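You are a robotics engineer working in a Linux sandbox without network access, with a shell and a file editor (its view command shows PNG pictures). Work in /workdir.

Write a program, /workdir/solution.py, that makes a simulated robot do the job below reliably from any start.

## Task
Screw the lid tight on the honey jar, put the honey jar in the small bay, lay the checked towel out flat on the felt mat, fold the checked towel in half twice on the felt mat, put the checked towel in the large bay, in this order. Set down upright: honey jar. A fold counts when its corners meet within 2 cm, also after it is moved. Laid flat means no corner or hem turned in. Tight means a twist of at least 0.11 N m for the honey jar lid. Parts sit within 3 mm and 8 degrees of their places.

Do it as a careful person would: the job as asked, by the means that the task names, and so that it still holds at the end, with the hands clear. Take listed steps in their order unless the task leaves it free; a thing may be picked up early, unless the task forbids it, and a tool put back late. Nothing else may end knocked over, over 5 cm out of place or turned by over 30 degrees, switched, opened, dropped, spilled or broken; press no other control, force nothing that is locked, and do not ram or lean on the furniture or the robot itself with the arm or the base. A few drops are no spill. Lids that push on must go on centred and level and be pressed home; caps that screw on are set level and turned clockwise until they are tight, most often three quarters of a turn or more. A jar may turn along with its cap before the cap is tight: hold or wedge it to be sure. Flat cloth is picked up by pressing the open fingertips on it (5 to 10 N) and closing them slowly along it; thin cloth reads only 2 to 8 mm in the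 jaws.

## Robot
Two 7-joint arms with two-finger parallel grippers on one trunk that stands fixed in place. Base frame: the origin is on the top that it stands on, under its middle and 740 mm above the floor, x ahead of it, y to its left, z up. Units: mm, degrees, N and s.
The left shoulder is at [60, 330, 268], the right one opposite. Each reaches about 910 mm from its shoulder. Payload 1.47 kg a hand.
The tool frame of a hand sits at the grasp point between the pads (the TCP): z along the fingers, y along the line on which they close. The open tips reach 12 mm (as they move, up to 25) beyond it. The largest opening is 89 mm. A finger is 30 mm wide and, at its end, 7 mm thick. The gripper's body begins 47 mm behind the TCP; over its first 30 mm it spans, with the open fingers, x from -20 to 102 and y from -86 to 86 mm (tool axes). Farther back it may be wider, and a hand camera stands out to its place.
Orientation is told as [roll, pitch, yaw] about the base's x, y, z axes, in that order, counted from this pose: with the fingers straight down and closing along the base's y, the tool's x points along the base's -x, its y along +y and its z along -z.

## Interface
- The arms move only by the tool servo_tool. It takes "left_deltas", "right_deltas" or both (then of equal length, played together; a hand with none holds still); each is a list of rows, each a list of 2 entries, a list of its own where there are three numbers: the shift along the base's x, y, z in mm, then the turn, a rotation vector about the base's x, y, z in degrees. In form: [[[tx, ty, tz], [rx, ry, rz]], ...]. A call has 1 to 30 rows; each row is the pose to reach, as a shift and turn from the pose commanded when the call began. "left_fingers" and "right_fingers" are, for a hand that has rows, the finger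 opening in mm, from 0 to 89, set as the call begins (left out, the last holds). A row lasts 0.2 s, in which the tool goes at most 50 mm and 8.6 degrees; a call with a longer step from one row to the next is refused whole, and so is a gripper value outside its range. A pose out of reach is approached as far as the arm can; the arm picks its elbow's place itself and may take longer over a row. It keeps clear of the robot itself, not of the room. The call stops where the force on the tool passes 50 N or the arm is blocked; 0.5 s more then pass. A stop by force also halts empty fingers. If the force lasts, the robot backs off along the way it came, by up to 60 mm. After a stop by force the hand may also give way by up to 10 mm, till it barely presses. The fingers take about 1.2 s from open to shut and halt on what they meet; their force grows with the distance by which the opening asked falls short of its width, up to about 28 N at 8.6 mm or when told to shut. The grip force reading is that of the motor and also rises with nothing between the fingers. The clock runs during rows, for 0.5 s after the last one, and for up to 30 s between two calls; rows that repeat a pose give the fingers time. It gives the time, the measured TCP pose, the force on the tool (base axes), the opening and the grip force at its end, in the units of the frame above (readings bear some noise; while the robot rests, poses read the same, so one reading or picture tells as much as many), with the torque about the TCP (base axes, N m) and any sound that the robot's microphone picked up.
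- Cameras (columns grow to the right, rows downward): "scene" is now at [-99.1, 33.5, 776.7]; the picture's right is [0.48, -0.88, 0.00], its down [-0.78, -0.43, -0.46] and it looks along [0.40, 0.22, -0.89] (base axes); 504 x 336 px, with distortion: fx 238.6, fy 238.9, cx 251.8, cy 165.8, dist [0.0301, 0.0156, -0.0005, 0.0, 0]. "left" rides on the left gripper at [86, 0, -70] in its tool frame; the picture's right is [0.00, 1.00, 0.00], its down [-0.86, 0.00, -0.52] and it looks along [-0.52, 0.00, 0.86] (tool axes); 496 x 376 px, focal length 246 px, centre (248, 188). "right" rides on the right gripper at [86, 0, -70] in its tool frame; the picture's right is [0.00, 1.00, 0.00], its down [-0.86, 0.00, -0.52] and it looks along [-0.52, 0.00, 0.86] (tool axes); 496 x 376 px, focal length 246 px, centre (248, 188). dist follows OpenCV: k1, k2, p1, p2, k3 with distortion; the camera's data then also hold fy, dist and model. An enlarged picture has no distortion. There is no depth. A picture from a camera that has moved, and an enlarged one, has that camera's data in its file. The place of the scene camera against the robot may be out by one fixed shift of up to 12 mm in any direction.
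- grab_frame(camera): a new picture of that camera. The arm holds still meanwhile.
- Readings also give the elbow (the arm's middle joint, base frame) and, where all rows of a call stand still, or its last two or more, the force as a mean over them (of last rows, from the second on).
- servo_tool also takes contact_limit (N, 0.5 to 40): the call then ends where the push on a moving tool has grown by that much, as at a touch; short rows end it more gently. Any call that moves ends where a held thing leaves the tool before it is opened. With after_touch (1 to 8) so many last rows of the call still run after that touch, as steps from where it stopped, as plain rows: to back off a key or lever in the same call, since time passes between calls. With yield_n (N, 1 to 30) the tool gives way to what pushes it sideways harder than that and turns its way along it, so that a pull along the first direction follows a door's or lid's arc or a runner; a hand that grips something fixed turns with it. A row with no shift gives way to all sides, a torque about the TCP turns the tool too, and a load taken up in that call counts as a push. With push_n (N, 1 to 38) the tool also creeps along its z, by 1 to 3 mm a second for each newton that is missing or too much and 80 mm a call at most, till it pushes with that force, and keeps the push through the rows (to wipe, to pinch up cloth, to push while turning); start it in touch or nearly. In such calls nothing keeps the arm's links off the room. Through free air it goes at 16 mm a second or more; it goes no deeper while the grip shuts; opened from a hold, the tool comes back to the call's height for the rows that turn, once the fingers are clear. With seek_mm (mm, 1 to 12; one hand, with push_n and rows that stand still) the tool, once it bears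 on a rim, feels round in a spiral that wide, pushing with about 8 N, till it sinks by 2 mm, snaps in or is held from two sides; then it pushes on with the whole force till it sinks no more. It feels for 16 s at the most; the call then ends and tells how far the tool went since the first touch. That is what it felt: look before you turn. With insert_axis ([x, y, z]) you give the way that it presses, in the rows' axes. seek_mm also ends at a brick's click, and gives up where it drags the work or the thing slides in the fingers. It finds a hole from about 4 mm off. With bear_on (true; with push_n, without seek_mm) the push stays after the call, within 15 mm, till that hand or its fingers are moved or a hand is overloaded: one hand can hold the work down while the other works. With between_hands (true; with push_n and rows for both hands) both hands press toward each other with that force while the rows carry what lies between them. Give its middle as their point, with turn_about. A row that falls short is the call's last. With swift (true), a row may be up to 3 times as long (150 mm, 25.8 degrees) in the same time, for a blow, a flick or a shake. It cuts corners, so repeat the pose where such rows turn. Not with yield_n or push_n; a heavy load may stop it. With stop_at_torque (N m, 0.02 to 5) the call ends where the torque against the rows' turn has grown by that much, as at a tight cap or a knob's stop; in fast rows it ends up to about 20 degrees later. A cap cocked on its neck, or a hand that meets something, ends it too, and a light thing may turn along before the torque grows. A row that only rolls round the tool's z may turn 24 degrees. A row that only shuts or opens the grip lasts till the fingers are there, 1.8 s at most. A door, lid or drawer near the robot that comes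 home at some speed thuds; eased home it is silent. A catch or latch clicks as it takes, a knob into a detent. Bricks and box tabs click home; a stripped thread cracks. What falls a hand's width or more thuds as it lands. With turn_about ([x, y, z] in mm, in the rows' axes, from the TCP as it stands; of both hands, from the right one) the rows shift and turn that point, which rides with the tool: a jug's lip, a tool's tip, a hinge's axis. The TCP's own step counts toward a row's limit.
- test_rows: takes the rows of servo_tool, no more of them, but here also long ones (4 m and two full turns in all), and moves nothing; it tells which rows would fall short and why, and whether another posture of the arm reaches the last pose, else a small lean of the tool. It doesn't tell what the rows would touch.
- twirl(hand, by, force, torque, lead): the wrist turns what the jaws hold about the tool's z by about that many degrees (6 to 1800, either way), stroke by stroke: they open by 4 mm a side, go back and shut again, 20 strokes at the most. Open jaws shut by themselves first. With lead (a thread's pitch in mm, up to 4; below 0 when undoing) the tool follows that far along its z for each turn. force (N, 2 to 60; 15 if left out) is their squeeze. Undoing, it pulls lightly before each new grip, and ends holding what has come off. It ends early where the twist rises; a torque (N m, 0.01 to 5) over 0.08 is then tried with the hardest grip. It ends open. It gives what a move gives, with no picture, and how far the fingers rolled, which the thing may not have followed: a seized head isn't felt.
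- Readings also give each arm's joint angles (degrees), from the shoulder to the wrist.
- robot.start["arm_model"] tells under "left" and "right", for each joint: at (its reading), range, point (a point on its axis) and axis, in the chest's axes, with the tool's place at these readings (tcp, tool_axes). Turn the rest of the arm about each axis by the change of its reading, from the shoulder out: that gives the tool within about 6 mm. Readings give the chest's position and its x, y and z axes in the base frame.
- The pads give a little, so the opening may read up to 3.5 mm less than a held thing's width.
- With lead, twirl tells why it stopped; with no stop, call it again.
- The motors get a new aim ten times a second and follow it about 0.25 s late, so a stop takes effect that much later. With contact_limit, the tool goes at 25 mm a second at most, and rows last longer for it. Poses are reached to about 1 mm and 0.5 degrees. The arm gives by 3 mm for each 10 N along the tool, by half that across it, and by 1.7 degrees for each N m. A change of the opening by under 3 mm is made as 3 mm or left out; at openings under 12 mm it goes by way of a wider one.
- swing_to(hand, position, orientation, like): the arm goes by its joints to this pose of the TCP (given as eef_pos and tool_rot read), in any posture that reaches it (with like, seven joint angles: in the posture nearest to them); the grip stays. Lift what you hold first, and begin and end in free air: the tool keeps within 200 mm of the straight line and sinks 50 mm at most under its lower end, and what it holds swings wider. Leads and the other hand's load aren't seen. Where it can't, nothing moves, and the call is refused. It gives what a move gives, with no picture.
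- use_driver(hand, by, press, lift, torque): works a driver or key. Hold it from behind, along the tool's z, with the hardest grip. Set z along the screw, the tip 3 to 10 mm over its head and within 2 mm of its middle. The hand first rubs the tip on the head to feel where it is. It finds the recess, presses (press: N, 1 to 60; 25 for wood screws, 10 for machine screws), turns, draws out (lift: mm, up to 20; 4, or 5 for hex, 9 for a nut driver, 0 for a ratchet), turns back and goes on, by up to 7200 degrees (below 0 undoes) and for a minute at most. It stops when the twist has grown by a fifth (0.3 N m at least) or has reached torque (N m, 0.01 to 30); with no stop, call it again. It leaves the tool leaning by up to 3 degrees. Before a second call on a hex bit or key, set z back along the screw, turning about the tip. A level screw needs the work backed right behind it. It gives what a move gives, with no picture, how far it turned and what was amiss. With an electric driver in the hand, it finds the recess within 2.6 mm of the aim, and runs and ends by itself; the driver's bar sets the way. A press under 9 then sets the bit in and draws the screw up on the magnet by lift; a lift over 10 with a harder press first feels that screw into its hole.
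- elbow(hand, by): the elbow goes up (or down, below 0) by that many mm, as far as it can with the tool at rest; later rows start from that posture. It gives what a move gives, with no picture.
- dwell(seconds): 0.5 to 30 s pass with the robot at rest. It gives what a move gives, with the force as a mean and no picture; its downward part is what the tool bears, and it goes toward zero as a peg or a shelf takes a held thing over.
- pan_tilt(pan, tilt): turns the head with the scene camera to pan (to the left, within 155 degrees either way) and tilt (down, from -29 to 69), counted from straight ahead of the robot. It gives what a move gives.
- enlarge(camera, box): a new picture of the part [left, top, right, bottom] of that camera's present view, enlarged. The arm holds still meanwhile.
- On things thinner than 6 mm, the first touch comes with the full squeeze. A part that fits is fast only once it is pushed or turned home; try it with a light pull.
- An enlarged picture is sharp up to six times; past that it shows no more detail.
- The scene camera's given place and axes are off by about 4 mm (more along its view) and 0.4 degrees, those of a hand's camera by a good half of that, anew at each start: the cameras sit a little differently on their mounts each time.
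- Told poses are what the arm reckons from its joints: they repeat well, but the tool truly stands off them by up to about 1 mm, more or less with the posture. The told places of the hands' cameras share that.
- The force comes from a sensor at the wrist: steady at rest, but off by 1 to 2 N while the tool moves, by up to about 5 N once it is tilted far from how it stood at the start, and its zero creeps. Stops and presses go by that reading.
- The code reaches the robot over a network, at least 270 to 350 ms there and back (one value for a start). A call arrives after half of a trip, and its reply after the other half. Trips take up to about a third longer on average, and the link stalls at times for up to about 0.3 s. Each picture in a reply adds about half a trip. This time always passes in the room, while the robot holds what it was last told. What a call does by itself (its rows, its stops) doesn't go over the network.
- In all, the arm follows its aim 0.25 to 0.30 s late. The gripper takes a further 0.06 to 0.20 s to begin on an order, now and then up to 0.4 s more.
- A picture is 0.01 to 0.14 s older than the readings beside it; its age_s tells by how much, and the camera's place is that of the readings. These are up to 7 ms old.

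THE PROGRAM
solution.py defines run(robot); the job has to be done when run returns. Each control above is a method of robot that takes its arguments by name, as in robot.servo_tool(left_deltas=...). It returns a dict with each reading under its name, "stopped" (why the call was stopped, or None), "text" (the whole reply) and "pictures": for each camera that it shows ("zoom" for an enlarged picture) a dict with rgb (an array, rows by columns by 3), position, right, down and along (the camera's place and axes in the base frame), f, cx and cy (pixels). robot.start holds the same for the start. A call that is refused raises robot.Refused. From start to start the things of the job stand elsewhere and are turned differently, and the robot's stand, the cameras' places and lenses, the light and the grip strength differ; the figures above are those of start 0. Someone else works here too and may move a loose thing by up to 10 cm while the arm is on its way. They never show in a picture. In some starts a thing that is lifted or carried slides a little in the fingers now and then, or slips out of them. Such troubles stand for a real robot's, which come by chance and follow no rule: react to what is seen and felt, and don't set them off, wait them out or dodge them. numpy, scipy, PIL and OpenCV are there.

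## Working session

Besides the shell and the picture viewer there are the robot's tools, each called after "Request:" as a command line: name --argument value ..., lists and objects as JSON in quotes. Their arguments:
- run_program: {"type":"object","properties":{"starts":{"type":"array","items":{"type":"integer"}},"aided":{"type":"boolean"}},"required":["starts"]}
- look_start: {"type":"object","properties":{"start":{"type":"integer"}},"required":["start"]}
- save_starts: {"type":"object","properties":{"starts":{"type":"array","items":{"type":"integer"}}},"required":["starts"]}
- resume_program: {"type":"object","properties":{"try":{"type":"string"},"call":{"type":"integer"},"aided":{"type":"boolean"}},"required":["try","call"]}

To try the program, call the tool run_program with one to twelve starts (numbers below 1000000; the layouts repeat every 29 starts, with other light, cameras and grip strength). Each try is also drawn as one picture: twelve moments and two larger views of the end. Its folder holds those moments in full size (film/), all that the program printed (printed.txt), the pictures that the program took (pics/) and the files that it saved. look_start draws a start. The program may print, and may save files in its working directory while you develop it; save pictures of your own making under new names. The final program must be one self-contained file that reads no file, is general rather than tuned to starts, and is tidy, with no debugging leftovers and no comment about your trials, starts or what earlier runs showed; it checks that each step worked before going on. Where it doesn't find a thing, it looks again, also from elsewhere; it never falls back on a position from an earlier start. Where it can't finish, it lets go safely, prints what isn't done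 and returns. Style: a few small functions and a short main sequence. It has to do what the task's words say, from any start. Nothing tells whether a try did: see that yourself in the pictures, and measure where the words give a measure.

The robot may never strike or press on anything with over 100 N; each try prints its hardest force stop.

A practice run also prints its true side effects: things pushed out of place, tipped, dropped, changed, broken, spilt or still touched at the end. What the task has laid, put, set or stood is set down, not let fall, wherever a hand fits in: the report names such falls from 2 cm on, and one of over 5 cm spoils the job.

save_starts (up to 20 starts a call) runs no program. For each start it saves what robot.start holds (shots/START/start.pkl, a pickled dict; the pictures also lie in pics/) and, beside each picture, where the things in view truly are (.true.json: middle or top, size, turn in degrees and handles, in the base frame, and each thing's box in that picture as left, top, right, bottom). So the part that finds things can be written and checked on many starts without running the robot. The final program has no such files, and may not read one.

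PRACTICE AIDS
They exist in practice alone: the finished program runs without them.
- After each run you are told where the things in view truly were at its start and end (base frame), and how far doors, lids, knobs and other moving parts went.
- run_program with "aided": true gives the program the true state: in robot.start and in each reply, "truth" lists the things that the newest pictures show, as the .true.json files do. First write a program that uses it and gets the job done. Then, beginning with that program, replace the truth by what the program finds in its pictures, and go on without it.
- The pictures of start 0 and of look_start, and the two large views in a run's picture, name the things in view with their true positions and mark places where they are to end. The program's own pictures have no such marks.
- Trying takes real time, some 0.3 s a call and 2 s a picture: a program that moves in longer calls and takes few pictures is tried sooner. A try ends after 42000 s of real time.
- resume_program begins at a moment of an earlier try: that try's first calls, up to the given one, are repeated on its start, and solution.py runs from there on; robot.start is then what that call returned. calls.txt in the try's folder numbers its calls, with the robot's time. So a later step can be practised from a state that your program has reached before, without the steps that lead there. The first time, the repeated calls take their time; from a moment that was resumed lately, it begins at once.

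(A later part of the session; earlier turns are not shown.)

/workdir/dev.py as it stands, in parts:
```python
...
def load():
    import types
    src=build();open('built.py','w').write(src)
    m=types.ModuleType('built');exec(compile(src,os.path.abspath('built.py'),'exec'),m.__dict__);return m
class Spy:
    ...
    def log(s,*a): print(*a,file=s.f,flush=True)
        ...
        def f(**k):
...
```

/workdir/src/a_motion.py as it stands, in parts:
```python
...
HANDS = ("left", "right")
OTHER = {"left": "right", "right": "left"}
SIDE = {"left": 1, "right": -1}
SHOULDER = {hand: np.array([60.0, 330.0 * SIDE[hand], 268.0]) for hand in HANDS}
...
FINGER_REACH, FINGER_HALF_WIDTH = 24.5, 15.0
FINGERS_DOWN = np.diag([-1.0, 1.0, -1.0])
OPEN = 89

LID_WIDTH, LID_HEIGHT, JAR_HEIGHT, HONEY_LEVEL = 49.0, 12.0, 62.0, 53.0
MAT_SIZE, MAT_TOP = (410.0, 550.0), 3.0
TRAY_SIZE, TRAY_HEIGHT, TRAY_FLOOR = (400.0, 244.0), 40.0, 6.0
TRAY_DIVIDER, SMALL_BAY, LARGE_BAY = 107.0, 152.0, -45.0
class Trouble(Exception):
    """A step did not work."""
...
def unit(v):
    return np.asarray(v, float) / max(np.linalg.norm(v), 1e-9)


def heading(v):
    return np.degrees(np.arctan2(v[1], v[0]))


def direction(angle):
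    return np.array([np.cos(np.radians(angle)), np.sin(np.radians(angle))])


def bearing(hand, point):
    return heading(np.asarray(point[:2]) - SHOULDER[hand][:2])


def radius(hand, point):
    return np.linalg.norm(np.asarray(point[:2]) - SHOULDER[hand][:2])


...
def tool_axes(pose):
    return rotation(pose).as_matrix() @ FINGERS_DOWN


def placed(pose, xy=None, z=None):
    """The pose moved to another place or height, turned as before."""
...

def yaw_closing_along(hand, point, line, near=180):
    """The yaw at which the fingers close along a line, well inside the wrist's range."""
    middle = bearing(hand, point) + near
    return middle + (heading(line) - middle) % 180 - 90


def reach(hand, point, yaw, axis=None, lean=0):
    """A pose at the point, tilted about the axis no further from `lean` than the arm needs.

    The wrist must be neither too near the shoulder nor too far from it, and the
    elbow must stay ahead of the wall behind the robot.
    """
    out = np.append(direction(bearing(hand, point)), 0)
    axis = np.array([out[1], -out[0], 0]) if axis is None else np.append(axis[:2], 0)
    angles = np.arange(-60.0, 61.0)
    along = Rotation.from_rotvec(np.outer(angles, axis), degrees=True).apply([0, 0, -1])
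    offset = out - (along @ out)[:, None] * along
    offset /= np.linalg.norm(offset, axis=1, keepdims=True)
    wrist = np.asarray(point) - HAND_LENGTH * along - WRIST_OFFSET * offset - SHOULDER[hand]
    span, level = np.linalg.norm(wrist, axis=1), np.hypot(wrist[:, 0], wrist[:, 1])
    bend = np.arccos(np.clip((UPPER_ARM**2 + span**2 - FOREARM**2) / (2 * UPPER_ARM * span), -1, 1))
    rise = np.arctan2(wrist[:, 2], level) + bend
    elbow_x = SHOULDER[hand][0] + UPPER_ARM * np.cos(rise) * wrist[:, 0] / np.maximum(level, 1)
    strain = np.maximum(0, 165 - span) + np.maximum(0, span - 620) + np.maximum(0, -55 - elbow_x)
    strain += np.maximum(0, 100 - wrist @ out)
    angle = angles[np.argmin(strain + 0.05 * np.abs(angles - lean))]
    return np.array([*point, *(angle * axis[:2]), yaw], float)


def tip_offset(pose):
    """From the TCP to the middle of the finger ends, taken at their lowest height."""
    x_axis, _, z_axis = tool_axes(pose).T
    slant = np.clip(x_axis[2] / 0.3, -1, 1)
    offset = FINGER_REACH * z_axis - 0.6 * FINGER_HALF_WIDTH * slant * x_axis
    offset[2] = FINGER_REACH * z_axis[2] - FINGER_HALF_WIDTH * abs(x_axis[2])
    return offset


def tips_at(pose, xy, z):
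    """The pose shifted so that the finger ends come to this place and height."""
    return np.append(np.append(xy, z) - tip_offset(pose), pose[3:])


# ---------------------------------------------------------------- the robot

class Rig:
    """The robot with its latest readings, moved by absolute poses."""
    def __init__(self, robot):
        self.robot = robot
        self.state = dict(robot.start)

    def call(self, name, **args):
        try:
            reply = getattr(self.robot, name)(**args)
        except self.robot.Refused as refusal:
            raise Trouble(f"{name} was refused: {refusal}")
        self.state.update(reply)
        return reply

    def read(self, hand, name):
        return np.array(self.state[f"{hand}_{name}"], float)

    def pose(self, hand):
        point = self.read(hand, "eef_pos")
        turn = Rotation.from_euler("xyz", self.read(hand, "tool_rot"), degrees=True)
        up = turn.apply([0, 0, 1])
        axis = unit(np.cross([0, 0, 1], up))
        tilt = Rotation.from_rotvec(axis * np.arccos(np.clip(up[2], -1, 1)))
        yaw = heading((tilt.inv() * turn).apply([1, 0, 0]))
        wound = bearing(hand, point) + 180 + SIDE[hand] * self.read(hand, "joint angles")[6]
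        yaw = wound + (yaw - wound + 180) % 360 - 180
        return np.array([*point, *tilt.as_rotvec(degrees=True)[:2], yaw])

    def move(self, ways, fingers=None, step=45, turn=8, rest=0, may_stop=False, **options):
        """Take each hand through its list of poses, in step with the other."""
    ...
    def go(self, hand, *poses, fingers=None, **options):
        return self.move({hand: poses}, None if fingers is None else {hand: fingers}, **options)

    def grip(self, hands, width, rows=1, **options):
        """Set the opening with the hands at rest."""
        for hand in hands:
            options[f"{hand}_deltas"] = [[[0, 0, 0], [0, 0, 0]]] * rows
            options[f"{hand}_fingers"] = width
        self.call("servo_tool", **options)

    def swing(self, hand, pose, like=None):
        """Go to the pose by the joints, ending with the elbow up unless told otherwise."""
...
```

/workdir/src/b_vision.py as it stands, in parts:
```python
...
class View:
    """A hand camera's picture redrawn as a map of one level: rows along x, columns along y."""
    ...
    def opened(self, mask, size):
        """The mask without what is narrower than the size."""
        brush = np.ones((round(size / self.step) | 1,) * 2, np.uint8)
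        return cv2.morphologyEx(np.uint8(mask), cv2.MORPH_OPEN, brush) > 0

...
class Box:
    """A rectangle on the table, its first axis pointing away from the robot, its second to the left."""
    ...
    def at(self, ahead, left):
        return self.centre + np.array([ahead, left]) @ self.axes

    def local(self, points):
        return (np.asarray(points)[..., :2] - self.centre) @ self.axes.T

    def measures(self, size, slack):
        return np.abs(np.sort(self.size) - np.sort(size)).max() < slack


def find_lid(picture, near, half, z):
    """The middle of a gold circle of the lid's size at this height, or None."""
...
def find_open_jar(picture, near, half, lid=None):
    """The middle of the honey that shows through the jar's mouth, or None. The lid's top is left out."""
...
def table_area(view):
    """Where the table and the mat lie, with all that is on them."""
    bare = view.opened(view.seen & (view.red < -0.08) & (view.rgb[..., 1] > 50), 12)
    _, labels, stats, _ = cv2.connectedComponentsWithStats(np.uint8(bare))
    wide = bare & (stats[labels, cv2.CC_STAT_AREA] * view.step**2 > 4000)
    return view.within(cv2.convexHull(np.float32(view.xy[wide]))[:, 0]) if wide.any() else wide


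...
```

```bash
cd /workdir && python3 - <<'EOF'
m=open('src/a_motion.py').read()
a=m.index('def yaw_closing_along');b=m.index('def reach(')
m=m[:a]+'''def across(v):
    return np.array([-v[1], v[0]])


def yaw_along(line, about):
    """The yaw nearest to `about` at which the fingers close across the line."""
    return about + (heading(line) - about + 90) % 180 - 90


'''+m[b:]
m=m.replace('HONEY_LEVEL = 49.0, 12.0, 62.0, 53.0','HONEY_LEVEL = 49.0, 12.0, 62.0, 56.0')
m=m.replace('''MAT_SIZE, MAT_TOP''','''TOWEL_SIZE = (300.0, 450.0)
MAT_SIZE, MAT_TOP''')
m=m.replace('''OPEN = 89
''','''OPEN = 89
PEDESTALS = [(SHOULDER["left"][:2], 67), (SHOULDER["right"][:2], 67), (np.array([15.0, 0.0]), 85)]
''')
m=m.replace('''    def pose(self, hand):
''','''    def width(self, hand):
        return self.state[f"{hand}_gripper_width"]

    def pose(self, hand):
''')
open('src/a_motion.py','w').write(m)
EOF
cat >> src/b_vision.py <<'EOF'


def find_towel(picture, tray, near, half, z=MAT_TOP):
    """The towel's outline on the table, or None."""
    view = View(picture, near, half, z, 1.0 if half < 250 else 1.5)
    cloth = view.seen & table_area(view) & (view.red > -0.06)
    camera = np.asarray(picture["position"])
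    for height in np.arange(0, min(camera[2], 340), 20):
        sight = view.xy + (camera[:2] - view.xy) * (height - z) / (camera[2] - z)
        for centre, size in PEDESTALS:
            cloth &= np.linalg.norm(sight - centre, axis=-1) > size
        if height <= TRAY_HEIGHT:
            cloth &= (np.abs(tray.local(sight)) > np.array(TRAY_SIZE) / 2 + 10).any(-1)
    _, labels = cv2.connectedComponents(np.uint8(view.opened(cloth, 3)))
    striped = np.bincount(labels[cloth & (view.red > 0.3)], minlength=labels.max() + 1) * view.step**2 > 150
    return view.outline(striped[labels] & (labels > 0))


def tip_of(outline, toward):
    """The outline's furthest point that way, and the direction from it into the cloth."""
    ring = np.roll(outline, -np.argmax(outline @ toward), axis=0)
    sides = [unit(way[np.argmax(np.linalg.norm(way - ring[0], axis=1) > 45)] - ring[0]) for way in (ring, ring[::-1])]
    return ring[0], unit(sum(sides) - 0.2 * unit(toward))
EOF
cat > src/c_moves.py <<'EOF'
# ---------------------------------------------------------------- getting about

CLEAR_HEIGHT = 140


def withdraw(rig, hand):
    """Draw the hand back along its fingers until it is above the things on the table."""
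    pose = rig.pose(hand)
    back = -tool_axes(pose)[:, 2]
    if pose[2] < CLEAR_HEIGHT - 10:
        rig.go(hand, pose + np.append(back * (CLEAR_HEIGHT - pose[2]) / max(back[2], 0.7), [0, 0, 0]))


def travel(rig, hand, pose):
    """Bring the empty hand, wide open, to a pose above the table."""
    withdraw(rig, hand)
    gap = pose - rig.pose(hand)
    if np.linalg.norm(gap[:3]) < 200 and np.linalg.norm(gap[3:]) < 50:
        rig.go(hand, pose, fingers=OPEN)
        return
    rig.swing(hand, pose)
    if rig.width(hand) < OPEN - 2:
        rig.grip([hand], OPEN)


def park(rig, hand):
    point = [340, 580 * SIDE[hand], 250]
    if np.linalg.norm(rig.pose(hand)[:3] - point) > 20:
        travel(rig, hand, reach(hand, point, bearing(hand, point) + 180))


def look(rig, hand, xy, z, yaw=None):
    travel(rig, hand, reach(hand, [*xy[:2], z], bearing(hand, xy) + 180 if yaw is None else yaw))
    return rig.picture(hand)


def search(rig, hand, name, finder, viewpoints):
    """Look from one viewpoint after another until the finder sees the thing."""
    for x, y, z, yaw in viewpoints:
        found = finder(look(rig, hand, (x, y), z, yaw))
        if found is not None:
            return found
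    raise Trouble(f"the {name} was not found")


def lower(rig, hand, pose, force):
    """Go gently to the pose or to the first touch, and tell the height reached."""
    rig.go(hand, pose, contact_limit=force, may_stop=True)
    return rig.pose(hand)[2]


def survey(rig):
    """Find the mat and the tray."""
    park(rig, "right")
    mat = search(rig, "left", "felt mat", find_mat,
                 [(440, 160, 430, 180), (400, 60, 430, 180), (460, 260, 430, 180), (330, 0, 430, 130)])
    return mat, locate_tray(rig, mat.at(10, 425))


def locate_tray(rig, near):
    shifts = [(120, 0, 400, 180), (160, -60, 430, 180), (60, 60, 400, 230), (100, -150, 430, 150)]
    return search(rig, "left", "tray", find_tray, np.add(shifts, [*near, 0, 0]))
EOF
cat > src/d_jar.py <<'EOF'
# ---------------------------------------------------------------- the jar

LID_LOOSE, LID_TIGHT = 67.0, 64.0
TWIST_WANTED = 0.165
JAR_VIEWPOINTS = [(420, -230, 330, 190), (330, -80, 330, 220), (400, -360, 330, 150), (430, 0, 330, 180)]


def lid_on_table(picture, near, half):
    return find_lid(picture, near, half, LID_HEIGHT)


def lid_on_jar(picture, near, half):
    return find_lid(picture, near, half, (LID_LOOSE + LID_TIGHT) / 2)


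def search_table(rig, hand, name, finder):
    return search(rig, hand, name, lambda picture: finder(picture, (310, -220), 290), JAR_VIEWPOINTS)


def locate(rig, hand, name, finder, near, turn=180):
    """Hover over the thing until it is seen right under the hand."""
    for _ in range(5):
        if near is None:
            near = search_table(rig, hand, name, finder)
        seen = finder(look(rig, hand, near, CLEAR_HEIGHT, bearing(hand, near) + turn), near, 110)
        if seen is not None and np.linalg.norm(seen - near) < 15:
            return seen
        near = seen
    raise Trouble(f"the {name} was not found from close by")


def grasp(rig, hand, name, xy, top, tips):
    """Take a round thing from above, with the finger ends at the given height."""
    pose = reach(hand, [*xy, tips + FINGER_REACH], rig.pose(hand)[5])
    rig.go(hand, tips_at(pose, xy, top + 12), fingers=72)
    low = tips_at(pose, xy, tips)
    if lower(rig, hand, low, 6) > low[2] + 4:
        raise Trouble(f"the fingers landed on something at the {name}")
    rig.grip([hand], 0)
    check_holds(rig, hand, name)
    return rig.pose(hand)


def check_holds(rig, hand, name):
    if not 44 < rig.width(hand) < 56:
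        raise Trouble(f"the {name} is not in the {hand} hand")


def set_down(rig, hand, name, pose):
    """Lower the held thing to about this pose, and let go once it stands."""
    rig.go(hand, placed(pose, z=pose[2] + 16))
    check_holds(rig, hand, name)
    height = lower(rig, hand, placed(pose, z=pose[2] - 10), 2.5)
    rig.grip([hand], 70)
    withdraw(rig, hand)
    return height


def clear_spots(mat):
    """Places beside the mat that suit both arms, the best first."""
    edge = mat.at(0, -MAT_SIZE[1] / 2)[1]
    return [np.array([x, min(edge - 45, -130) - y]) for y in (0, 70, 140) for x in (350, 385, 315)]


def make_room(rig, mat, jar, lid):
    """Move the open jar to where the hand can stand upright over it and get at the lid."""
    if radius("right", jar) > 255 and np.linalg.norm(jar - lid) > 125:
        return jar
    spot = max(clear_spots(mat), key=lambda spot: min(np.linalg.norm(spot - lid), 140))
    jar = locate(rig, "right", "jar", lambda *view: find_open_jar(*view, np.append(lid, LID_HEIGHT)), jar)
    start = grasp(rig, "right", "jar", jar, JAR_HEIGHT, 22)
    end = placed(start, start[:2] + spot - jar)
    rig.go("right", placed(start, z=start[2] + 25), rest=1)
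    rig.go("right", placed(end, z=end[2] + 25), step=30)
    set_down(rig, "right", "jar", end)
    return spot


def aim_lid(rig, held, lid, jar):
    """Carry the lid over the jar and tell the pose in which it would lie on the neck."""
    for _ in range(4):
        above = placed(held, held[:2] + jar - lid, held[2] + 130)
        rig.go("right", above)
        check_holds(rig, "right", "lid")
        picture = rig.picture("right")
        top = np.append(jar, LID_HEIGHT + 130)
        seen = find_open_jar(picture, jar, 130, top)
        if seen is None:
            break
        if np.linalg.norm(seen - jar) < 15:
            # The jaws centre the lid, so its seeming offset between them is the camera's error.
            sideways, in_hand = tool_axes(above)[:2, 1], find_lid(picture, jar, 10, top[2])
            error = 0 if in_hand is None else (in_hand - rig.pose("right")[:2]) @ sideways
            return placed(held, held[:2] + seen - lid - error * sideways, held[2] + LID_LOOSE - LID_HEIGHT)
        jar = seen
    rig.go("right", placed(held, z=held[2] + 130))
    set_down(rig, "right", "lid", held)
    raise Trouble("the jar was not where it had been")


def put_lid_on(rig, mat):
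    """Lay the lid on the jar, unless it is there already, and tell where the jar stands."""
    def both(picture, near, half):
        capped, lid = lid_on_jar(picture, near, half), lid_on_table(picture, near, half)
        if lid is None:
            return None if capped is None else (capped, None)
        jar = find_open_jar(picture, near, half, np.append(lid, LID_HEIGHT))
        return None if jar is None else (jar, lid)

    jar, lid = search_table(rig, "right", "jar with its lid", both)
    if lid is None:
        return jar
    jar = make_room(rig, mat, jar, lid)
    lid = locate(rig, "right", "lid", lid_on_table, lid)
    held = grasp(rig, "right", "lid", lid, LID_HEIGHT, 1.5)
    rig.go("right", placed(held, held[:2] + 30 * direction(bearing("right", held)), held[2] + 100))
    seat = aim_lid(rig, held, lid, jar)
    set_down(rig, "right", "lid", seat)
    return seat[:2] + lid - held[:2]


def run_lid_down(rig, jar):
    """Turn the lid down its thread and lift the jar by it."""
    jar = locate(rig, "right", "lid on the jar", lid_on_jar, jar, turn=335)
    empty = rig.read("right", "force")[2]
    grasp(rig, "right", "lid", jar, LID_LOOSE, LID_LOOSE - LID_HEIGHT + 1)
    rig.grip(["right"], 0, rows=2, push_n=4)
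    for _ in range(2):
        rig.call("servo_tool", right_deltas=[[[0, 0, 0], [0, 0, -14 * row]] for row in range(1, 11)], push_n=4)
    standing = rig.pose("right") * [1, 1, 1, 0, 0, 1]
    rig.go("right", placed(standing, z=standing[2] + 10), rest=3)
    if empty - rig.read("right", "force")[2] < 1.1:
        raise Trouble("the lid did not take the thread")
    return standing


def twist(rig):
    rig.grip(["right"], 0, rows=4)
    return rig.read("right", "ft_torque")[2]


def turn_lid_tight(rig):
    """Turn the lid of the jar that the left hand holds until the wrist feels enough twist."""
    slack = twist(rig)
    for _ in range(24):
        if rig.read("right", "joint angles")[6] > 152:
            rig.grip(["right"], 66)
            rig.go("right", rig.pose("right") + [0, 0, 0, 0, 0, 80])
            rig.grip(["right"], 0)
        rig.call("servo_tool", right_deltas=[[[0, 0, -0.03 * row], [0, 0, -3 * row]] for row in range(1, 7)],
                 stop_at_torque=0.13)
        if abs(twist(rig) - slack) > TWIST_WANTED:
            return True
    return False


def close_jar(rig, mat):
    """Screw the lid on with the right hand while the left holds the jar, and tell where it stands."""
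    park(rig, "left")
    standing = run_lid_down(rig, put_lid_on(rig, mat))
    spot = clear_spots(mat)[0]
    rig.go("right", placed(standing, z=105), placed(standing, spot, 105), placed(standing, spot, 205), step=30)
    check_holds(rig, "right", "jar")
    side = np.array([*spot, 150, -90, 0, 270])
    beside = placed(side, spot + [0, 120], 210)
    rig.swing("left", beside, like=[35, 10, 0, 145, 115, 79, 23])
    side[5] = beside[5] = yaw_along([0, 1], rig.pose("left")[5])
    rig.go("left", placed(side, spot + [0, 60]), side, fingers=80)
    rig.grip(["left"], 0)
    tight = 44 < rig.width("left") < 56 and turn_lid_tight(rig)
    rig.grip(["left"], 80)
    rig.go("left", placed(side, spot + [0, 60]), beside)
    set_down(rig, "right", "jar", placed(rig.pose("right") * [1, 1, 1, 0, 0, 1], z=standing[2]))
    if not tight:
        raise Trouble("the lid did not get tight")
    return spot


def stow_jar(rig, tray, jar):
    """Stand the closed jar in the small bay."""
    park(rig, "right")
    tray = locate_tray(rig, tray.centre)
    bay = tray.at(SMALL_BAY, 0)
    jar = locate(rig, "left", "jar", lid_on_jar, jar)
    start = grasp(rig, "left", "jar", jar, LID_TIGHT, 24)
    end = np.array([*bay, start[2] + TRAY_FLOOR, *start[3:5], yaw_along(tray.axes[0], 180)])
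    rig.go("left", placed(start, z=165), rest=1)
    rig.go("left", placed(end, [400, (jar[1] + bay[1]) / 2], 165), placed(end, z=165), rest=1)
    rig.go("left", placed(end, z=end[2] + TRAY_HEIGHT + 5))
    if lower(rig, "left", placed(end, z=end[2] + 16), 3) > end[2] + 20:
        rig.go("left", placed(end, z=165), placed(end, [400, (jar[1] + bay[1]) / 2], 165), placed(start, z=165))
        set_down(rig, "left", "jar", start)
        raise Trouble("the jar met something above the bay")
    set_down(rig, "left", "jar", end)
    seen = find_lid(look(rig, "left", bay, CLEAR_HEIGHT + 20, end[5]), bay, 40, LID_TIGHT + TRAY_FLOOR)
    if seen is None or np.linalg.norm(seen - bay) > 20:
        raise Trouble("the jar is not seen standing in the small bay")
    return tray
EOF
cat > src/e_towel.py <<'EOF'
# ---------------------------------------------------------------- the towel

PINCH_OPENING, PINCH_INSET, PINCH_FORCE = 40, 28, 7
EDGE_INSET = PINCH_INSET / np.sqrt(2)
LANE = 320
AHEAD, LEFTWARD = np.eye(2)
VARIANT = {}


def see_towel(rig, hand, mat, tray):
    """The outline of the whole towel, seen from high above the mat."""
    shifts = [(115, -40, 410, 180), (150, -150, 430, 170), (60, 60, 410, 200)]
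    finder = lambda picture: find_towel(picture, tray, mat.at(0, -100), 550)
    return search(rig, hand, "towel", finder, np.add(shifts, [*mat.centre, 0, 0]))


def locate_tip(rig, hand, tray, near, toward):
    """Hover by the towel's furthest point that way until it is seen close to the hand."""
    for attempt in range(5):
        out = direction(bearing(hand, near))
        spot = near + out * max(0, 270 - radius(hand, near))
        outline = find_towel(look(rig, hand, spot - 20 * out, 200 + 40 * attempt), tray, near, 170)
        if outline is not None:
            tip, inward = tip_of(outline, toward)
            if np.linalg.norm(tip - near) < 45:
                return tip, inward
            near = tip
    raise Trouble("no corner of the towel was found")


def holding(hand, point, yaw):
    """A pose with the finger ends at the point; near the table both ends are equally high."""
    axis = across(direction(yaw)) if point[2] < 80 else None
    pose = reach(hand, np.add(point, [0, 0, FINGER_REACH]), yaw, axis)
    return tips_at(pose, point[:2], point[2]) if point[2] < 80 else pose


def tips(rig, hand):
    pose = rig.pose(hand)
    return pose[:3] + tip_offset(pose)


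def pinch(rig, hand, xy, inward, about=None, layers=1, inset=None):
    """Press the open fingertips on the cloth and close them, so that a ridge along `inward` rises between them."""
    yaw = yaw_along(inward, bearing(hand, xy) + 180 if about is None else about)
    low = holding(hand, [*xy, MAT_TOP + 1.5 + 1.5 * layers], yaw)
    rig.go(hand, placed(low, z=low[2] + 70), fingers=PINCH_OPENING)
    rig.go(hand, low, step=25)
    rig.grip([hand], PINCH_OPENING, rows=2, push_n=PINCH_FORCE)
    rig.grip([hand], 0, rows=3, push_n=PINCH_FORCE)
    rig.go(hand, placed(rig.pose(hand), z=low[2] + 10))
    check_pinch(rig, hand)


def check_pinch(rig, hand):
    if rig.width(hand) < 0.7:
        raise Trouble(f"the towel is not in the {hand} hand")


def pinch_tip(rig, hand, tray, near, toward):
    """Find the towel's furthest point that way and take hold of it; tell where it lay."""
    for attempt in range(3):
        near, inward = locate_tip(rig, hand, tray, near, toward)
        try:
            pinch(rig, hand, near + (PINCH_INSET + 4 * attempt) * inward, inward)
            return near
        except Trouble:
            rig.grip([hand], PINCH_OPENING)
    raise Trouble("the towel's corner could not be pinched")


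def carry(rig, ways, inward=None, **options):
    """Take the finger ends of each hand through its points, turning the ridge they hold toward `inward`."""
    poses = {}
    for hand, points in ways.items():
        corners = np.array([tips(rig, hand), *points], float)
        along = np.linspace(0, len(points), 3 * len(points) + 1)[1:]
        path = np.stack([np.interp(along, range(len(corners)), column) for column in corners.T], -1)
        yaw = rig.pose(hand)[5]
        turn = yaw_along(inward[hand], yaw) - yaw if inward else 0
        poses[hand] = [holding(hand, point, yaw + turn * share) for point, share in zip(path, along / len(points))]
    stopped = rig.move(poses, **options)
    for hand in ways:
        check_pinch(rig, hand)
    return stopped


def carry_edge(rig, middles, span, inward=None, **options):
    """Carry the cloth with the hands side by side, the point between them passing through the middles."""
    ways = {hand: [np.add(middle, [0, SIDE[hand] * span / 2, 0]) for middle in middles] for hand in HANDS}
    return carry(rig, ways, inward and {hand: [inward[0], -SIDE[hand] * inward[1]] for hand in HANDS}, **options)


def stretch(rig, most):
    """Draw the hands apart until the cloth between them is taut, and tell how far apart they got."""
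    gap = lambda: np.linalg.norm(tips(rig, "left") - tips(rig, "right"))
    more = np.array([0, (most - gap()) / 2, 0, 0, 0, 0])
    rig.move({hand: [rig.pose(hand) + SIDE[hand] * more] for hand in HANDS}, contact_limit=2.5, may_stop=True)
    print("span", gap())
    return gap()


def release(rig, hands):
    rig.grip(hands, PINCH_OPENING + 6, rows=3)
    rig.move({hand: [placed(rig.pose(hand), z=rig.pose(hand)[2] + 45)] for hand in hands}, step=25)
    for hand in hands:
        withdraw(rig, hand)


def drop_end(rig, hand):
    carry(rig, {hand: [[*tips(rig, hand)[:2], 20]]})
    release(rig, [hand])


def trail_and_change_hands(rig, hand, tray):
    """Let the towel hang from one hand, draw it out along the table, and pinch its tail with the other."""
    side = SIDE[hand]
    carry(rig, {hand: [[LANE, tips(rig, hand)[1] * 0.5, 300], [LANE, -150 * side, 560]]}, {hand: LEFTWARD}, rest=3)
    carry(rig, {hand: [[LANE, 260 * side, 130], [LANE, 350 * side, 85]]})
    pinch_tip(rig, OTHER[hand], tray, np.array([LANE, -130.0 * side]), -side * LEFTWARD)


def hold_diagonal(rig, mat, tray):
    """End with two opposite corners in the hands: the tail of a hanging cloth is always a corner."""
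    park(rig, "right")
    outline = see_towel(rig, "left", mat, tray)
    handy = outline[np.linalg.norm(outline - SHOULDER["left"][:2], axis=1) > 200]
    point = handy[np.argmax(np.linalg.norm(handy - outline.mean(0), axis=1))]
    pinch_tip(rig, "left", tray, point, unit(point - outline.mean(0)))
    trail_and_change_hands(rig, "left", tray)
    drop_end(rig, "left")
    park(rig, "left")
    trail_and_change_hands(rig, "right", tray)
    carry_edge(rig, [[LANE + 60, 0, 310]], 400, (0, 1))
    return stretch(rig, 505)


def hold_long_edge(rig, mat, tray, span):
    """Lay the towel down by its diagonal, so that both other corners show, and swap to one of them."""
    far = mat.at(MAT_SIZE[0] / 2, 0)[0]
    carry_edge(rig, [[far + 80, 0, 310], [far + 80, 0, 130]], span - 15)
    carry_edge(rig, [[far - 180, 0, 90]], span - 15, step=30)
    drop_end(rig, "right")
    pinch_tip(rig, "right", tray, np.array([far - 20, -100]), direction(-30))
    if VARIANT.get("steep"):
        left = tips(rig, "left")
        carry(rig, {"left": [[LANE, 130, 40]], "right": [[LANE + 20, 0, 385]]}, rest=3)
    carry_edge(rig, [[LANE, 0, 330]], 340, (-1, 1))
    return stretch(rig, 435)


def lay_outward(rig, mat, span):
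    """Draw the hanging towel out over the table, so that its free edge ends smooth and near the robot."""
    far = mat.at(MAT_SIZE[0] / 2, 0)[0]
    carry_edge(rig, [[200, 0, 320]], span, (-1, 1), rest=2)
    carry_edge(rig, [[far, 0, 90], [far + 80, 0, 25]], span, step=30)
    release(rig, HANDS)
    return {hand: np.array([far - 195, SIDE[hand] * TOWEL_SIZE[1] / 2]) for hand in HANDS}


def lay_inward(rig, mat, tray, corners):
    """Take the near corners and draw the towel in over the table's edge until it lies on the mat."""
    for hand in HANDS:
        corners[hand] = pinch_tip(rig, hand, tray, corners[hand], SIDE[hand] * LEFTWARD - AHEAD)
    span = min(np.linalg.norm(tips(rig, "left") - tips(rig, "right")), TOWEL_SIZE[1] - 2 * EDGE_INSET + 4)
    far, middle = mat.at(MAT_SIZE[0] / 2, TOWEL_SIZE[1] / 2 - MAT_SIZE[1] / 2 + 10)
    near = far - 8 - TOWEL_SIZE[0] + EDGE_INSET
    carry_edge(rig, [[far - 40, middle / 2, 320], [far + 70, middle, 320], [far + 70, middle, 70]], span, (1, 1))
    carry_edge(rig, [[near + 60, middle, 35], [near, middle, MAT_TOP + VARIANT.get("flat_z", 2)]], span, step=25)
    release(rig, HANDS)


def corners_of(outline):
    """The outline's corners by (far or near, left or right)."""
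    return {(ahead, left): tip_of(outline, np.array([ahead, left]))[0] for ahead in (1, -1) for left in (1, -1)}


def spread(rig, mat, tray):
    span = hold_diagonal(rig, mat, tray)
    span = hold_long_edge(rig, mat, tray, span)
    lay_inward(rig, mat, tray, lay_outward(rig, mat, span - 8))
    park(rig, "right")
    outline = see_towel(rig, "left", mat, tray)
    box = Box(outline)
    print("flat", box.centre, box.size, cv2.contourArea(np.float32(outline)) / box.size.prod())
    if not box.measures(TOWEL_SIZE, 30):
        raise Trouble("the towel does not lie flat")
    return corners_of(outline)


def fold_path(start, end, height):
    shares = np.linspace(0, np.pi, 7)[1:]
    rise = 0.45 * np.linalg.norm(end - start)
    return [[*(start + (end - start) * (1 - np.cos(a)) / 2), MAT_TOP + rise * np.sin(a) ** 1.3 + height * a / np.pi]
            for a in shares]


def fold_lengthwise(rig, mat, tray, corners):
    """Lay the near corners on the far ones."""
    ways = {}
    for hand in HANDS:
        side = SIDE[hand]
        tip = pinch_tip(rig, hand, tray, corners[-1, side], side * LEFTWARD - AHEAD)
        start, ahead = tips(rig, hand)[:2], unit(corners[1, side] - corners[-1, side])
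        end = start + corners[1, side] - corners[-1, side] - 2 * ((start - tip) @ ahead) * ahead
        ways[hand] = fold_path(start, end, VARIANT.get("fold_z", 12))
    turn = VARIANT.get("fold_turn", 0)
    carry(rig, ways, {hand: direction(SIDE[hand] * (-45 - turn)) for hand in HANDS}, step=25)
    release(rig, HANDS)
    park(rig, "right")
    outline = see_towel(rig, "left", mat, tray)
    print("strip", Box(outline).centre, Box(outline).size)
    return Box(outline)


def fold_across(rig, mat, tray, strip):
    """Lay the strip's right end on its left end."""
    inset = strip.size[1] / 2 - 26
    start, end = strip.at(VARIANT.get("end_x", 0), -inset), strip.at(VARIANT.get("end_x", 0), inset)
    travel(rig, "left", reach("left", [*start, CLEAR_HEIGHT], bearing("left", start) + 180))
    pinch(rig, "left", start, strip.axes[VARIANT.get("ridge", 1)], about=VARIANT.get("about", 130), layers=2)
    path = fold_path(start, end, VARIANT.get("fold_z", 12) + 6)
    pose, lean = rig.pose("left"), VARIANT.get("lean", 0)
    poses = [tips_at(pose + [0, 0, 0, -lean * (n + 1) / len(path), 0, 0], point[:2], point[2]) for n, point in enumerate(path)]
    rig.go("left", *poses, step=25)
    release(rig, ["left"])
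    packet = Box(see_towel(rig, "left", mat, tray))
    print("packet", packet.centre, packet.size)
    return packet


def stow_towel(rig, tray, packet):
    """Lift the folded towel by its open end and lay it in the large bay."""
    start = packet.at(VARIANT.get("end_x", 0), packet.size[1] / 2 - 30)
    travel(rig, "left", reach("left", [*start, CLEAR_HEIGHT], 230))
    pinch(rig, "left", start, packet.axes[1], about=270, layers=4)
    length = packet.size[1]
    carry(rig, {"left": [[*packet.at(0, 0), 150], [*packet.at(0, -length / 4), length + 50]]}, step=25)
    carry(rig, {"left": [[*tray.at(LARGE_BAY + 60, -60), length + 50], [*tray.at(LARGE_BAY - length / 2 + 10, 0), length + 20]]},
          {"left": direction(195)}, step=30, rest=2)
    carry(rig, {"left": [[*tray.at(LARGE_BAY - length / 2 + 35, 0), length - 30], [*tray.at(LARGE_BAY + length / 2 - 55, 0), 60],
                         [*tray.at(LARGE_BAY + length / 2 - 30, 0), TRAY_FLOOR + 8]]}, {"left": tray.axes[0]}, step=20)
    release(rig, ["left"])
    look(rig, "left", tray.at(LARGE_BAY + 60, 0), 260, 180)
EOF
cat > solution.py <<'EOF'
import sys,os,traceback;sys.path.insert(0,'/workdir')
import dev, numpy as np
def run(robot):
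    M=dev.load();spy=dev.Spy(robot);rig=M.Rig(spy);s=int(os.getcwd().split('start')[-1])
    M.print=lambda *a:(print(*a),spy.log('>>>',*a))
    M.VARIANT.update(steep=s%2,fold_turn=[0,85,45][s%3],fold_z=[12,25][s//2%2],flat_z=[2,8][s//6%2],ridge=[1,1,0][s//2%3],lean=[0,50,0][s//2%3],about=[90,90,180][s//2%3])
    M.print(M.VARIANT)
    try:
        mat,tray=M.survey(rig)
        jar=M.close_jar(rig,mat)
        tray=M.stow_jar(rig,tray,jar)
        corners=M.spread(rig,mat,tray)
        strip=M.fold_lengthwise(rig,mat,tray,corners)
        packet=M.fold_across(rig,mat,tray,strip)
        M.stow_towel(rig,tray,packet)
    except M.Trouble as t:
        M.print('TROUBLE',t,[f.name for f in traceback.extract_tb(t.__traceback__)][1:])
EOF
cat > tmp/fake.py <<'EOF'
# dry run with a kinematic stand-in, to catch plain coding errors
import sys,os;sys.path.insert(0,'/workdir');os.chdir('/workdir/tmp')
import dev,numpy as np,vis,glob
M=dev.load()
class B(M.Box):
    def __init__(s,c,size): s.centre=np.array(c,float);s.size=np.array(size,float);s.axes=np.eye(2)
for c in [(215,110),(265,110),(265,210),(315,160),(315,260)]:
    far=c[0]+205;mid=c[1]-40;near=far-8-300+20
    print(c,'near L',M.holding('left',[near,mid+205,5],135),'R',M.holding('right',[near,mid-205,5],225))
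print('hang',M.holding('left',[320,-150,560],90),M.holding('right',[320,150,560],270))
print('away',M.holding('left',[200,205,320],45),M.holding('right',[200,-205,320],315))
print('steep',M.holding('left',[320,130,40],90),M.holding('right',[340,0,385],180))
for s in (0,1,2,3):
    p=vis.load(sorted(glob.glob(f'/workdir/runs/014_start{s}/my/*left.png'))[-1]);t=p['truth']
    tray=B(np.array(t['small bay']['top'][:2])-[152,0],(400,244))
    o=M.find_towel(p,tray,np.array(t['felt mat']['top'][:2]),550);print(len(o),M.corners_of(o),t['checked towel']['own_corners'])
EOF
python3 tmp/fake.py; python3 -m pyflakes tmp/built.py 2>&1 | head
```

```text
(215, 110) near L [136.4 270.6  33.7  24.   24.  135. ] R [ 131.5 -135.5   31.3   -5.7    5.7  225. ]
(265, 110) near L [183.6 273.4  33.5  17.7  17.7 135. ] R [ 181.8 -135.2   30.3   -2.1    2.1  225. ]
(265, 210) near L [185.5 371.5  33.7  21.9  21.9 135. ] R [182.  -35.   29.5   0.   -0.  225. ]
(315, 160) near L [231.6 325.4  33.   13.4  13.4 135. ] R [232.  -85.   29.5   0.   -0.  225. ]
(315, 260) near L [231.9 425.1  33.2  14.1  14.1 135. ] R [232.   15.   29.5   0.   -0.  225. ]
hang [ 320.  -150.   584.5  -24.6  -13.3   90. ] [320.  150.  584.5  24.6 -13.3 270. ]
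away [200.  205.  344.5  12.   13.4  45. ] [ 200.  -205.   344.5  -12.    13.4  315. ]
steep [320.  130.   64.5  -0.    0.   90. ] [340.    0.  409.5   0.   -0.  180. ]
514 {(1, 1): array([417. , 333.5]), (1, -1): array([441., 191.]), (-1, 1): array([234., 350.]), (-1, -1): array([183. , 186.5])} [[180.0, 213.0, 10.0], [265.0, 282.0, 4.0], [422.0, 248.0, 7.0], [371.0, 202.0, 22.0]]
533 {(1, 1): array([306., 283.]), (1, -1): array([376.5, 122.5]), (-1, 1): array([124.5, 269.5]), (-1, -1): array([112.5,  86.5])} [[122.0, 91.0, 6.0], [175.0, 202.0, 4.0], [320.0, 235.0, 4.0], [378.0, 124.0, 4.0]]
509 {(1, 1): array([378., 214.]), (1, -1): array([331.5,  58. ]), (-1, 1): array([142.5, 205. ]), (-1, -1): array([105. , 122.5])} [[109.0, 134.0, 12.0], [196.0, 207.0, 4.0], [356.0, 174.0, 4.0], [263.0, 82.0, 14.0]]
497 {(1, 1): array([434. , 295.5]), (1, -1): array([380.,  96.]), (-1, 1): array([248. , 304.5]), (-1, -1): array([227. , 112.5])} [[237.0, 115.0, 5.0], [281.0, 251.0, 4.0], [437.0, 284.0, 4.0], [399.0, 149.0, 22.0]]
python3.13: No module named pyflakes
```

```bash
cd /workdir && python3 - <<'EOF'
m=open('src/a_motion.py').read()
a=m.index('def tip_offset');b=m.index('# ---------------------------------------------------------------- the robot')
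m=m[:a]+'''def touching_point(pose):
    """Where on the finger ends, in the tool's axes, a hand in this pose bears on the table."""
    slant = np.clip(tool_axes(pose)[2, 0] / 0.3, -1, 1)
    return np.array([-0.6 * FINGER_HALF_WIDTH * slant, 0, FINGER_REACH])


def tip_offset(pose, point=None):
    """From the TCP to that point of the finger ends, taken at their lowest height."""
    axes = tool_axes(pose)
    offset = axes @ (touching_point(pose) if point is None else point)
    offset[2] = FINGER_REACH * axes[2, 2] - FINGER_HALF_WIDTH * abs(axes[2, 0])
    return offset


def tips_at(pose, xy, z, point=None):
    """The pose shifted so that the finger ends come to this place and height."""
    return np.append(np.append(xy, z) - tip_offset(pose, point), pose[3:])


'''+m[b:]
m=m.replace('''        self.state = dict(robot.start)
''','''        self.state = dict(robot.start)
        self.pinched = {}
''')
open('src/a_motion.py','w').write(m)
t=open('src/e_towel.py').read()
a=t.index('def holding');b=t.index('def pinch(')
t=t[:a]+'''def holding(hand, point, yaw, pinched=None):
    """A pose with the finger ends at the point; near the table both ends are equally high."""
    pose = reach(hand, np.add(point, [0, 0, FINGER_REACH]), yaw, across(direction(yaw)) if point[2] < 80 else None)
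    return tips_at(pose, point[:2], point[2], pinched)


def tips(rig, hand):
    pose = rig.pose(hand)
    return pose[:3] + tip_offset(pose, rig.pinched[hand])


'''+t[b:]
t=t.replace('''    rig.go(hand, placed(low, z=low[2] + 70), fingers=PINCH_OPENING)''','''    rig.pinched[hand] = touching_point(low)
    rig.go(hand, placed(low, z=low[2] + 70), fingers=PINCH_OPENING)''')
t=t.replace('''holding(hand, point, yaw + turn * share) for point, share in zip(path, along / len(points))]''','''holding(hand, point, yaw + turn * share, rig.pinched[hand])
                       for point, share in zip(path, along / len(points))]''')
t=t.replace("point[:2], point[2]) for n, point","point[:2], point[2], rig.pinched['left']) for n, point")
open('src/e_towel.py','w').write(t)
EOF
cat > tmp/fake.py <<'EOF'
# dry run with a kinematic stand-in, to catch plain coding errors
import sys,os,pickle;sys.path.insert(0,'/workdir');os.chdir('/workdir/tmp')
import dev,numpy as np,vis,glob
from scipy.spatial.transform import Rotation as R
M=dev.load()
class B(M.Box):
    def __init__(s,c,size): s.centre=np.array(c,float);s.size=np.array(size,float);s.axes=np.eye(2)
class Fake:
    class Refused(Exception):pass
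    def __init__(s):
        s.start=pickle.load(open('/workdir/shots/0/start.pkl','rb'));s.s={k:v for k,v in s.start.items() if k.startswith(('left','right'))};s.t=0;s.w=50;s.tq=0;s.n=0
    def setp(s,h,p,r):
        s.s[h+'_eef_pos']=list(p);s.s[h+'_tool_rot']=list(r.as_euler('xyz',degrees=True))
    def out(s): s.n+=1;return {**s.s,'stopped':None,'text':'','time':s.t}
    def servo_tool(s,**k):
        for h in M.HANDS:
            rows=k.get(h+'_deltas')
            if not rows: continue
            assert len(rows)<=30
            P=np.array([[0,0,0]]+[r[0] for r in rows]);Q=R.from_rotvec([[0,0,0]]+[r[1] for r in rows],degrees=True)
            assert np.linalg.norm(np.diff(P,axis=0),axis=1).max()<=50
            d=np.degrees((Q[1:]*Q[:-1].inv()).magnitude()).max();assert d<=8.6 or 'push_n' in k,d
            s.setp(h,np.add(s.s[h+'_eef_pos'],rows[-1][0]),Q[-1]*R.from_euler('xyz',s.s[h+'_tool_rot'],degrees=True))
            j=list(s.s[h+'_joint angles']);j[6]+=M.SIDE[h]*sum((Q[i+1]*Q[i].inv()).as_rotvec(degrees=True)[2] for i in range(len(rows)));s.s[h+'_joint angles']=j
            if h+'_fingers' in k: s.s[h+'_gripper_width']=k[h+'_fingers'] or s.w
            if 'push_n' in k: s.s[h+'_force']=[0,0,-2.2]
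            if 'stop_at_torque' in k: s.s[h+'_ft_torque']=[0,0,.2]
        s.t+=len(k.get('left_deltas') or k['right_deltas'])*.2+.9
        return s.out()
    def swing_to(s,hand,position,orientation,like):
        s.setp(hand,position,R.from_euler('xyz',orientation,degrees=True));s.s[hand+'_joint angles']=like;s.t+=3.5;return s.out()
    def grab_frame(s,camera): return {'pictures':{camera:None}}
import warnings;warnings.simplefilter('ignore')
f=Fake();rig=M.Rig(f);mat=B((265,110),(410,550));tray=B((275,535),(400,244))
M.find_mat=lambda p:mat;M.find_tray=lambda p:tray
M.find_lid=lambda p,near,half,z:(np.array([200.,-200]) if z<20 else None) if half>200 else np.array(near[:2],float)
M.find_open_jar=lambda p,near,half,lid=None:np.array([230.,-300]) if half>200 else np.array(near[:2],float)
def rect(c,a,b): 
    k=np.array([[a,b],[a,-b],[-a,-b],[-a,b],[a,b]])/2+c;return np.vstack([np.linspace(k[i],k[i+1],50)[:-1] for i in range(4)])
M.find_towel=lambda p,tray,near,half:rect([310,70],300,450)
M.locate_tip=lambda rig,hand,tray,near,toward,*a:(M.look(rig,hand,near,200),(np.array(near,float),-M.unit(toward)))[1]
if __name__=='__main__':
    M.VARIANT.update(steep=1,lean=50,about=90)
    mat,tray=M.survey(rig);jar=M.close_jar(rig,mat);tray=M.stow_jar(rig,tray,jar);print(f.t,f.n);f.w=2
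    corners=M.spread(rig,mat,tray);print(f.t)
    M.fold_lengthwise(rig,mat,tray,corners);M.fold_across(rig,mat,tray,B((385,70),(150,450)));M.stow_towel(rig,tray,B((385,180),(150,225)));print(f.t,f.n)
EOF
python3 tmp/fake.py
```

```text
113.99999999999994 64
span 505.0
span 435.0
flat [310.  70.] [300. 450.] 1.0
275.1000000000002
strip [310.  70.] [300. 450.]
packet [310.  70.] [300. 450.]
372.1000000000004 187
```

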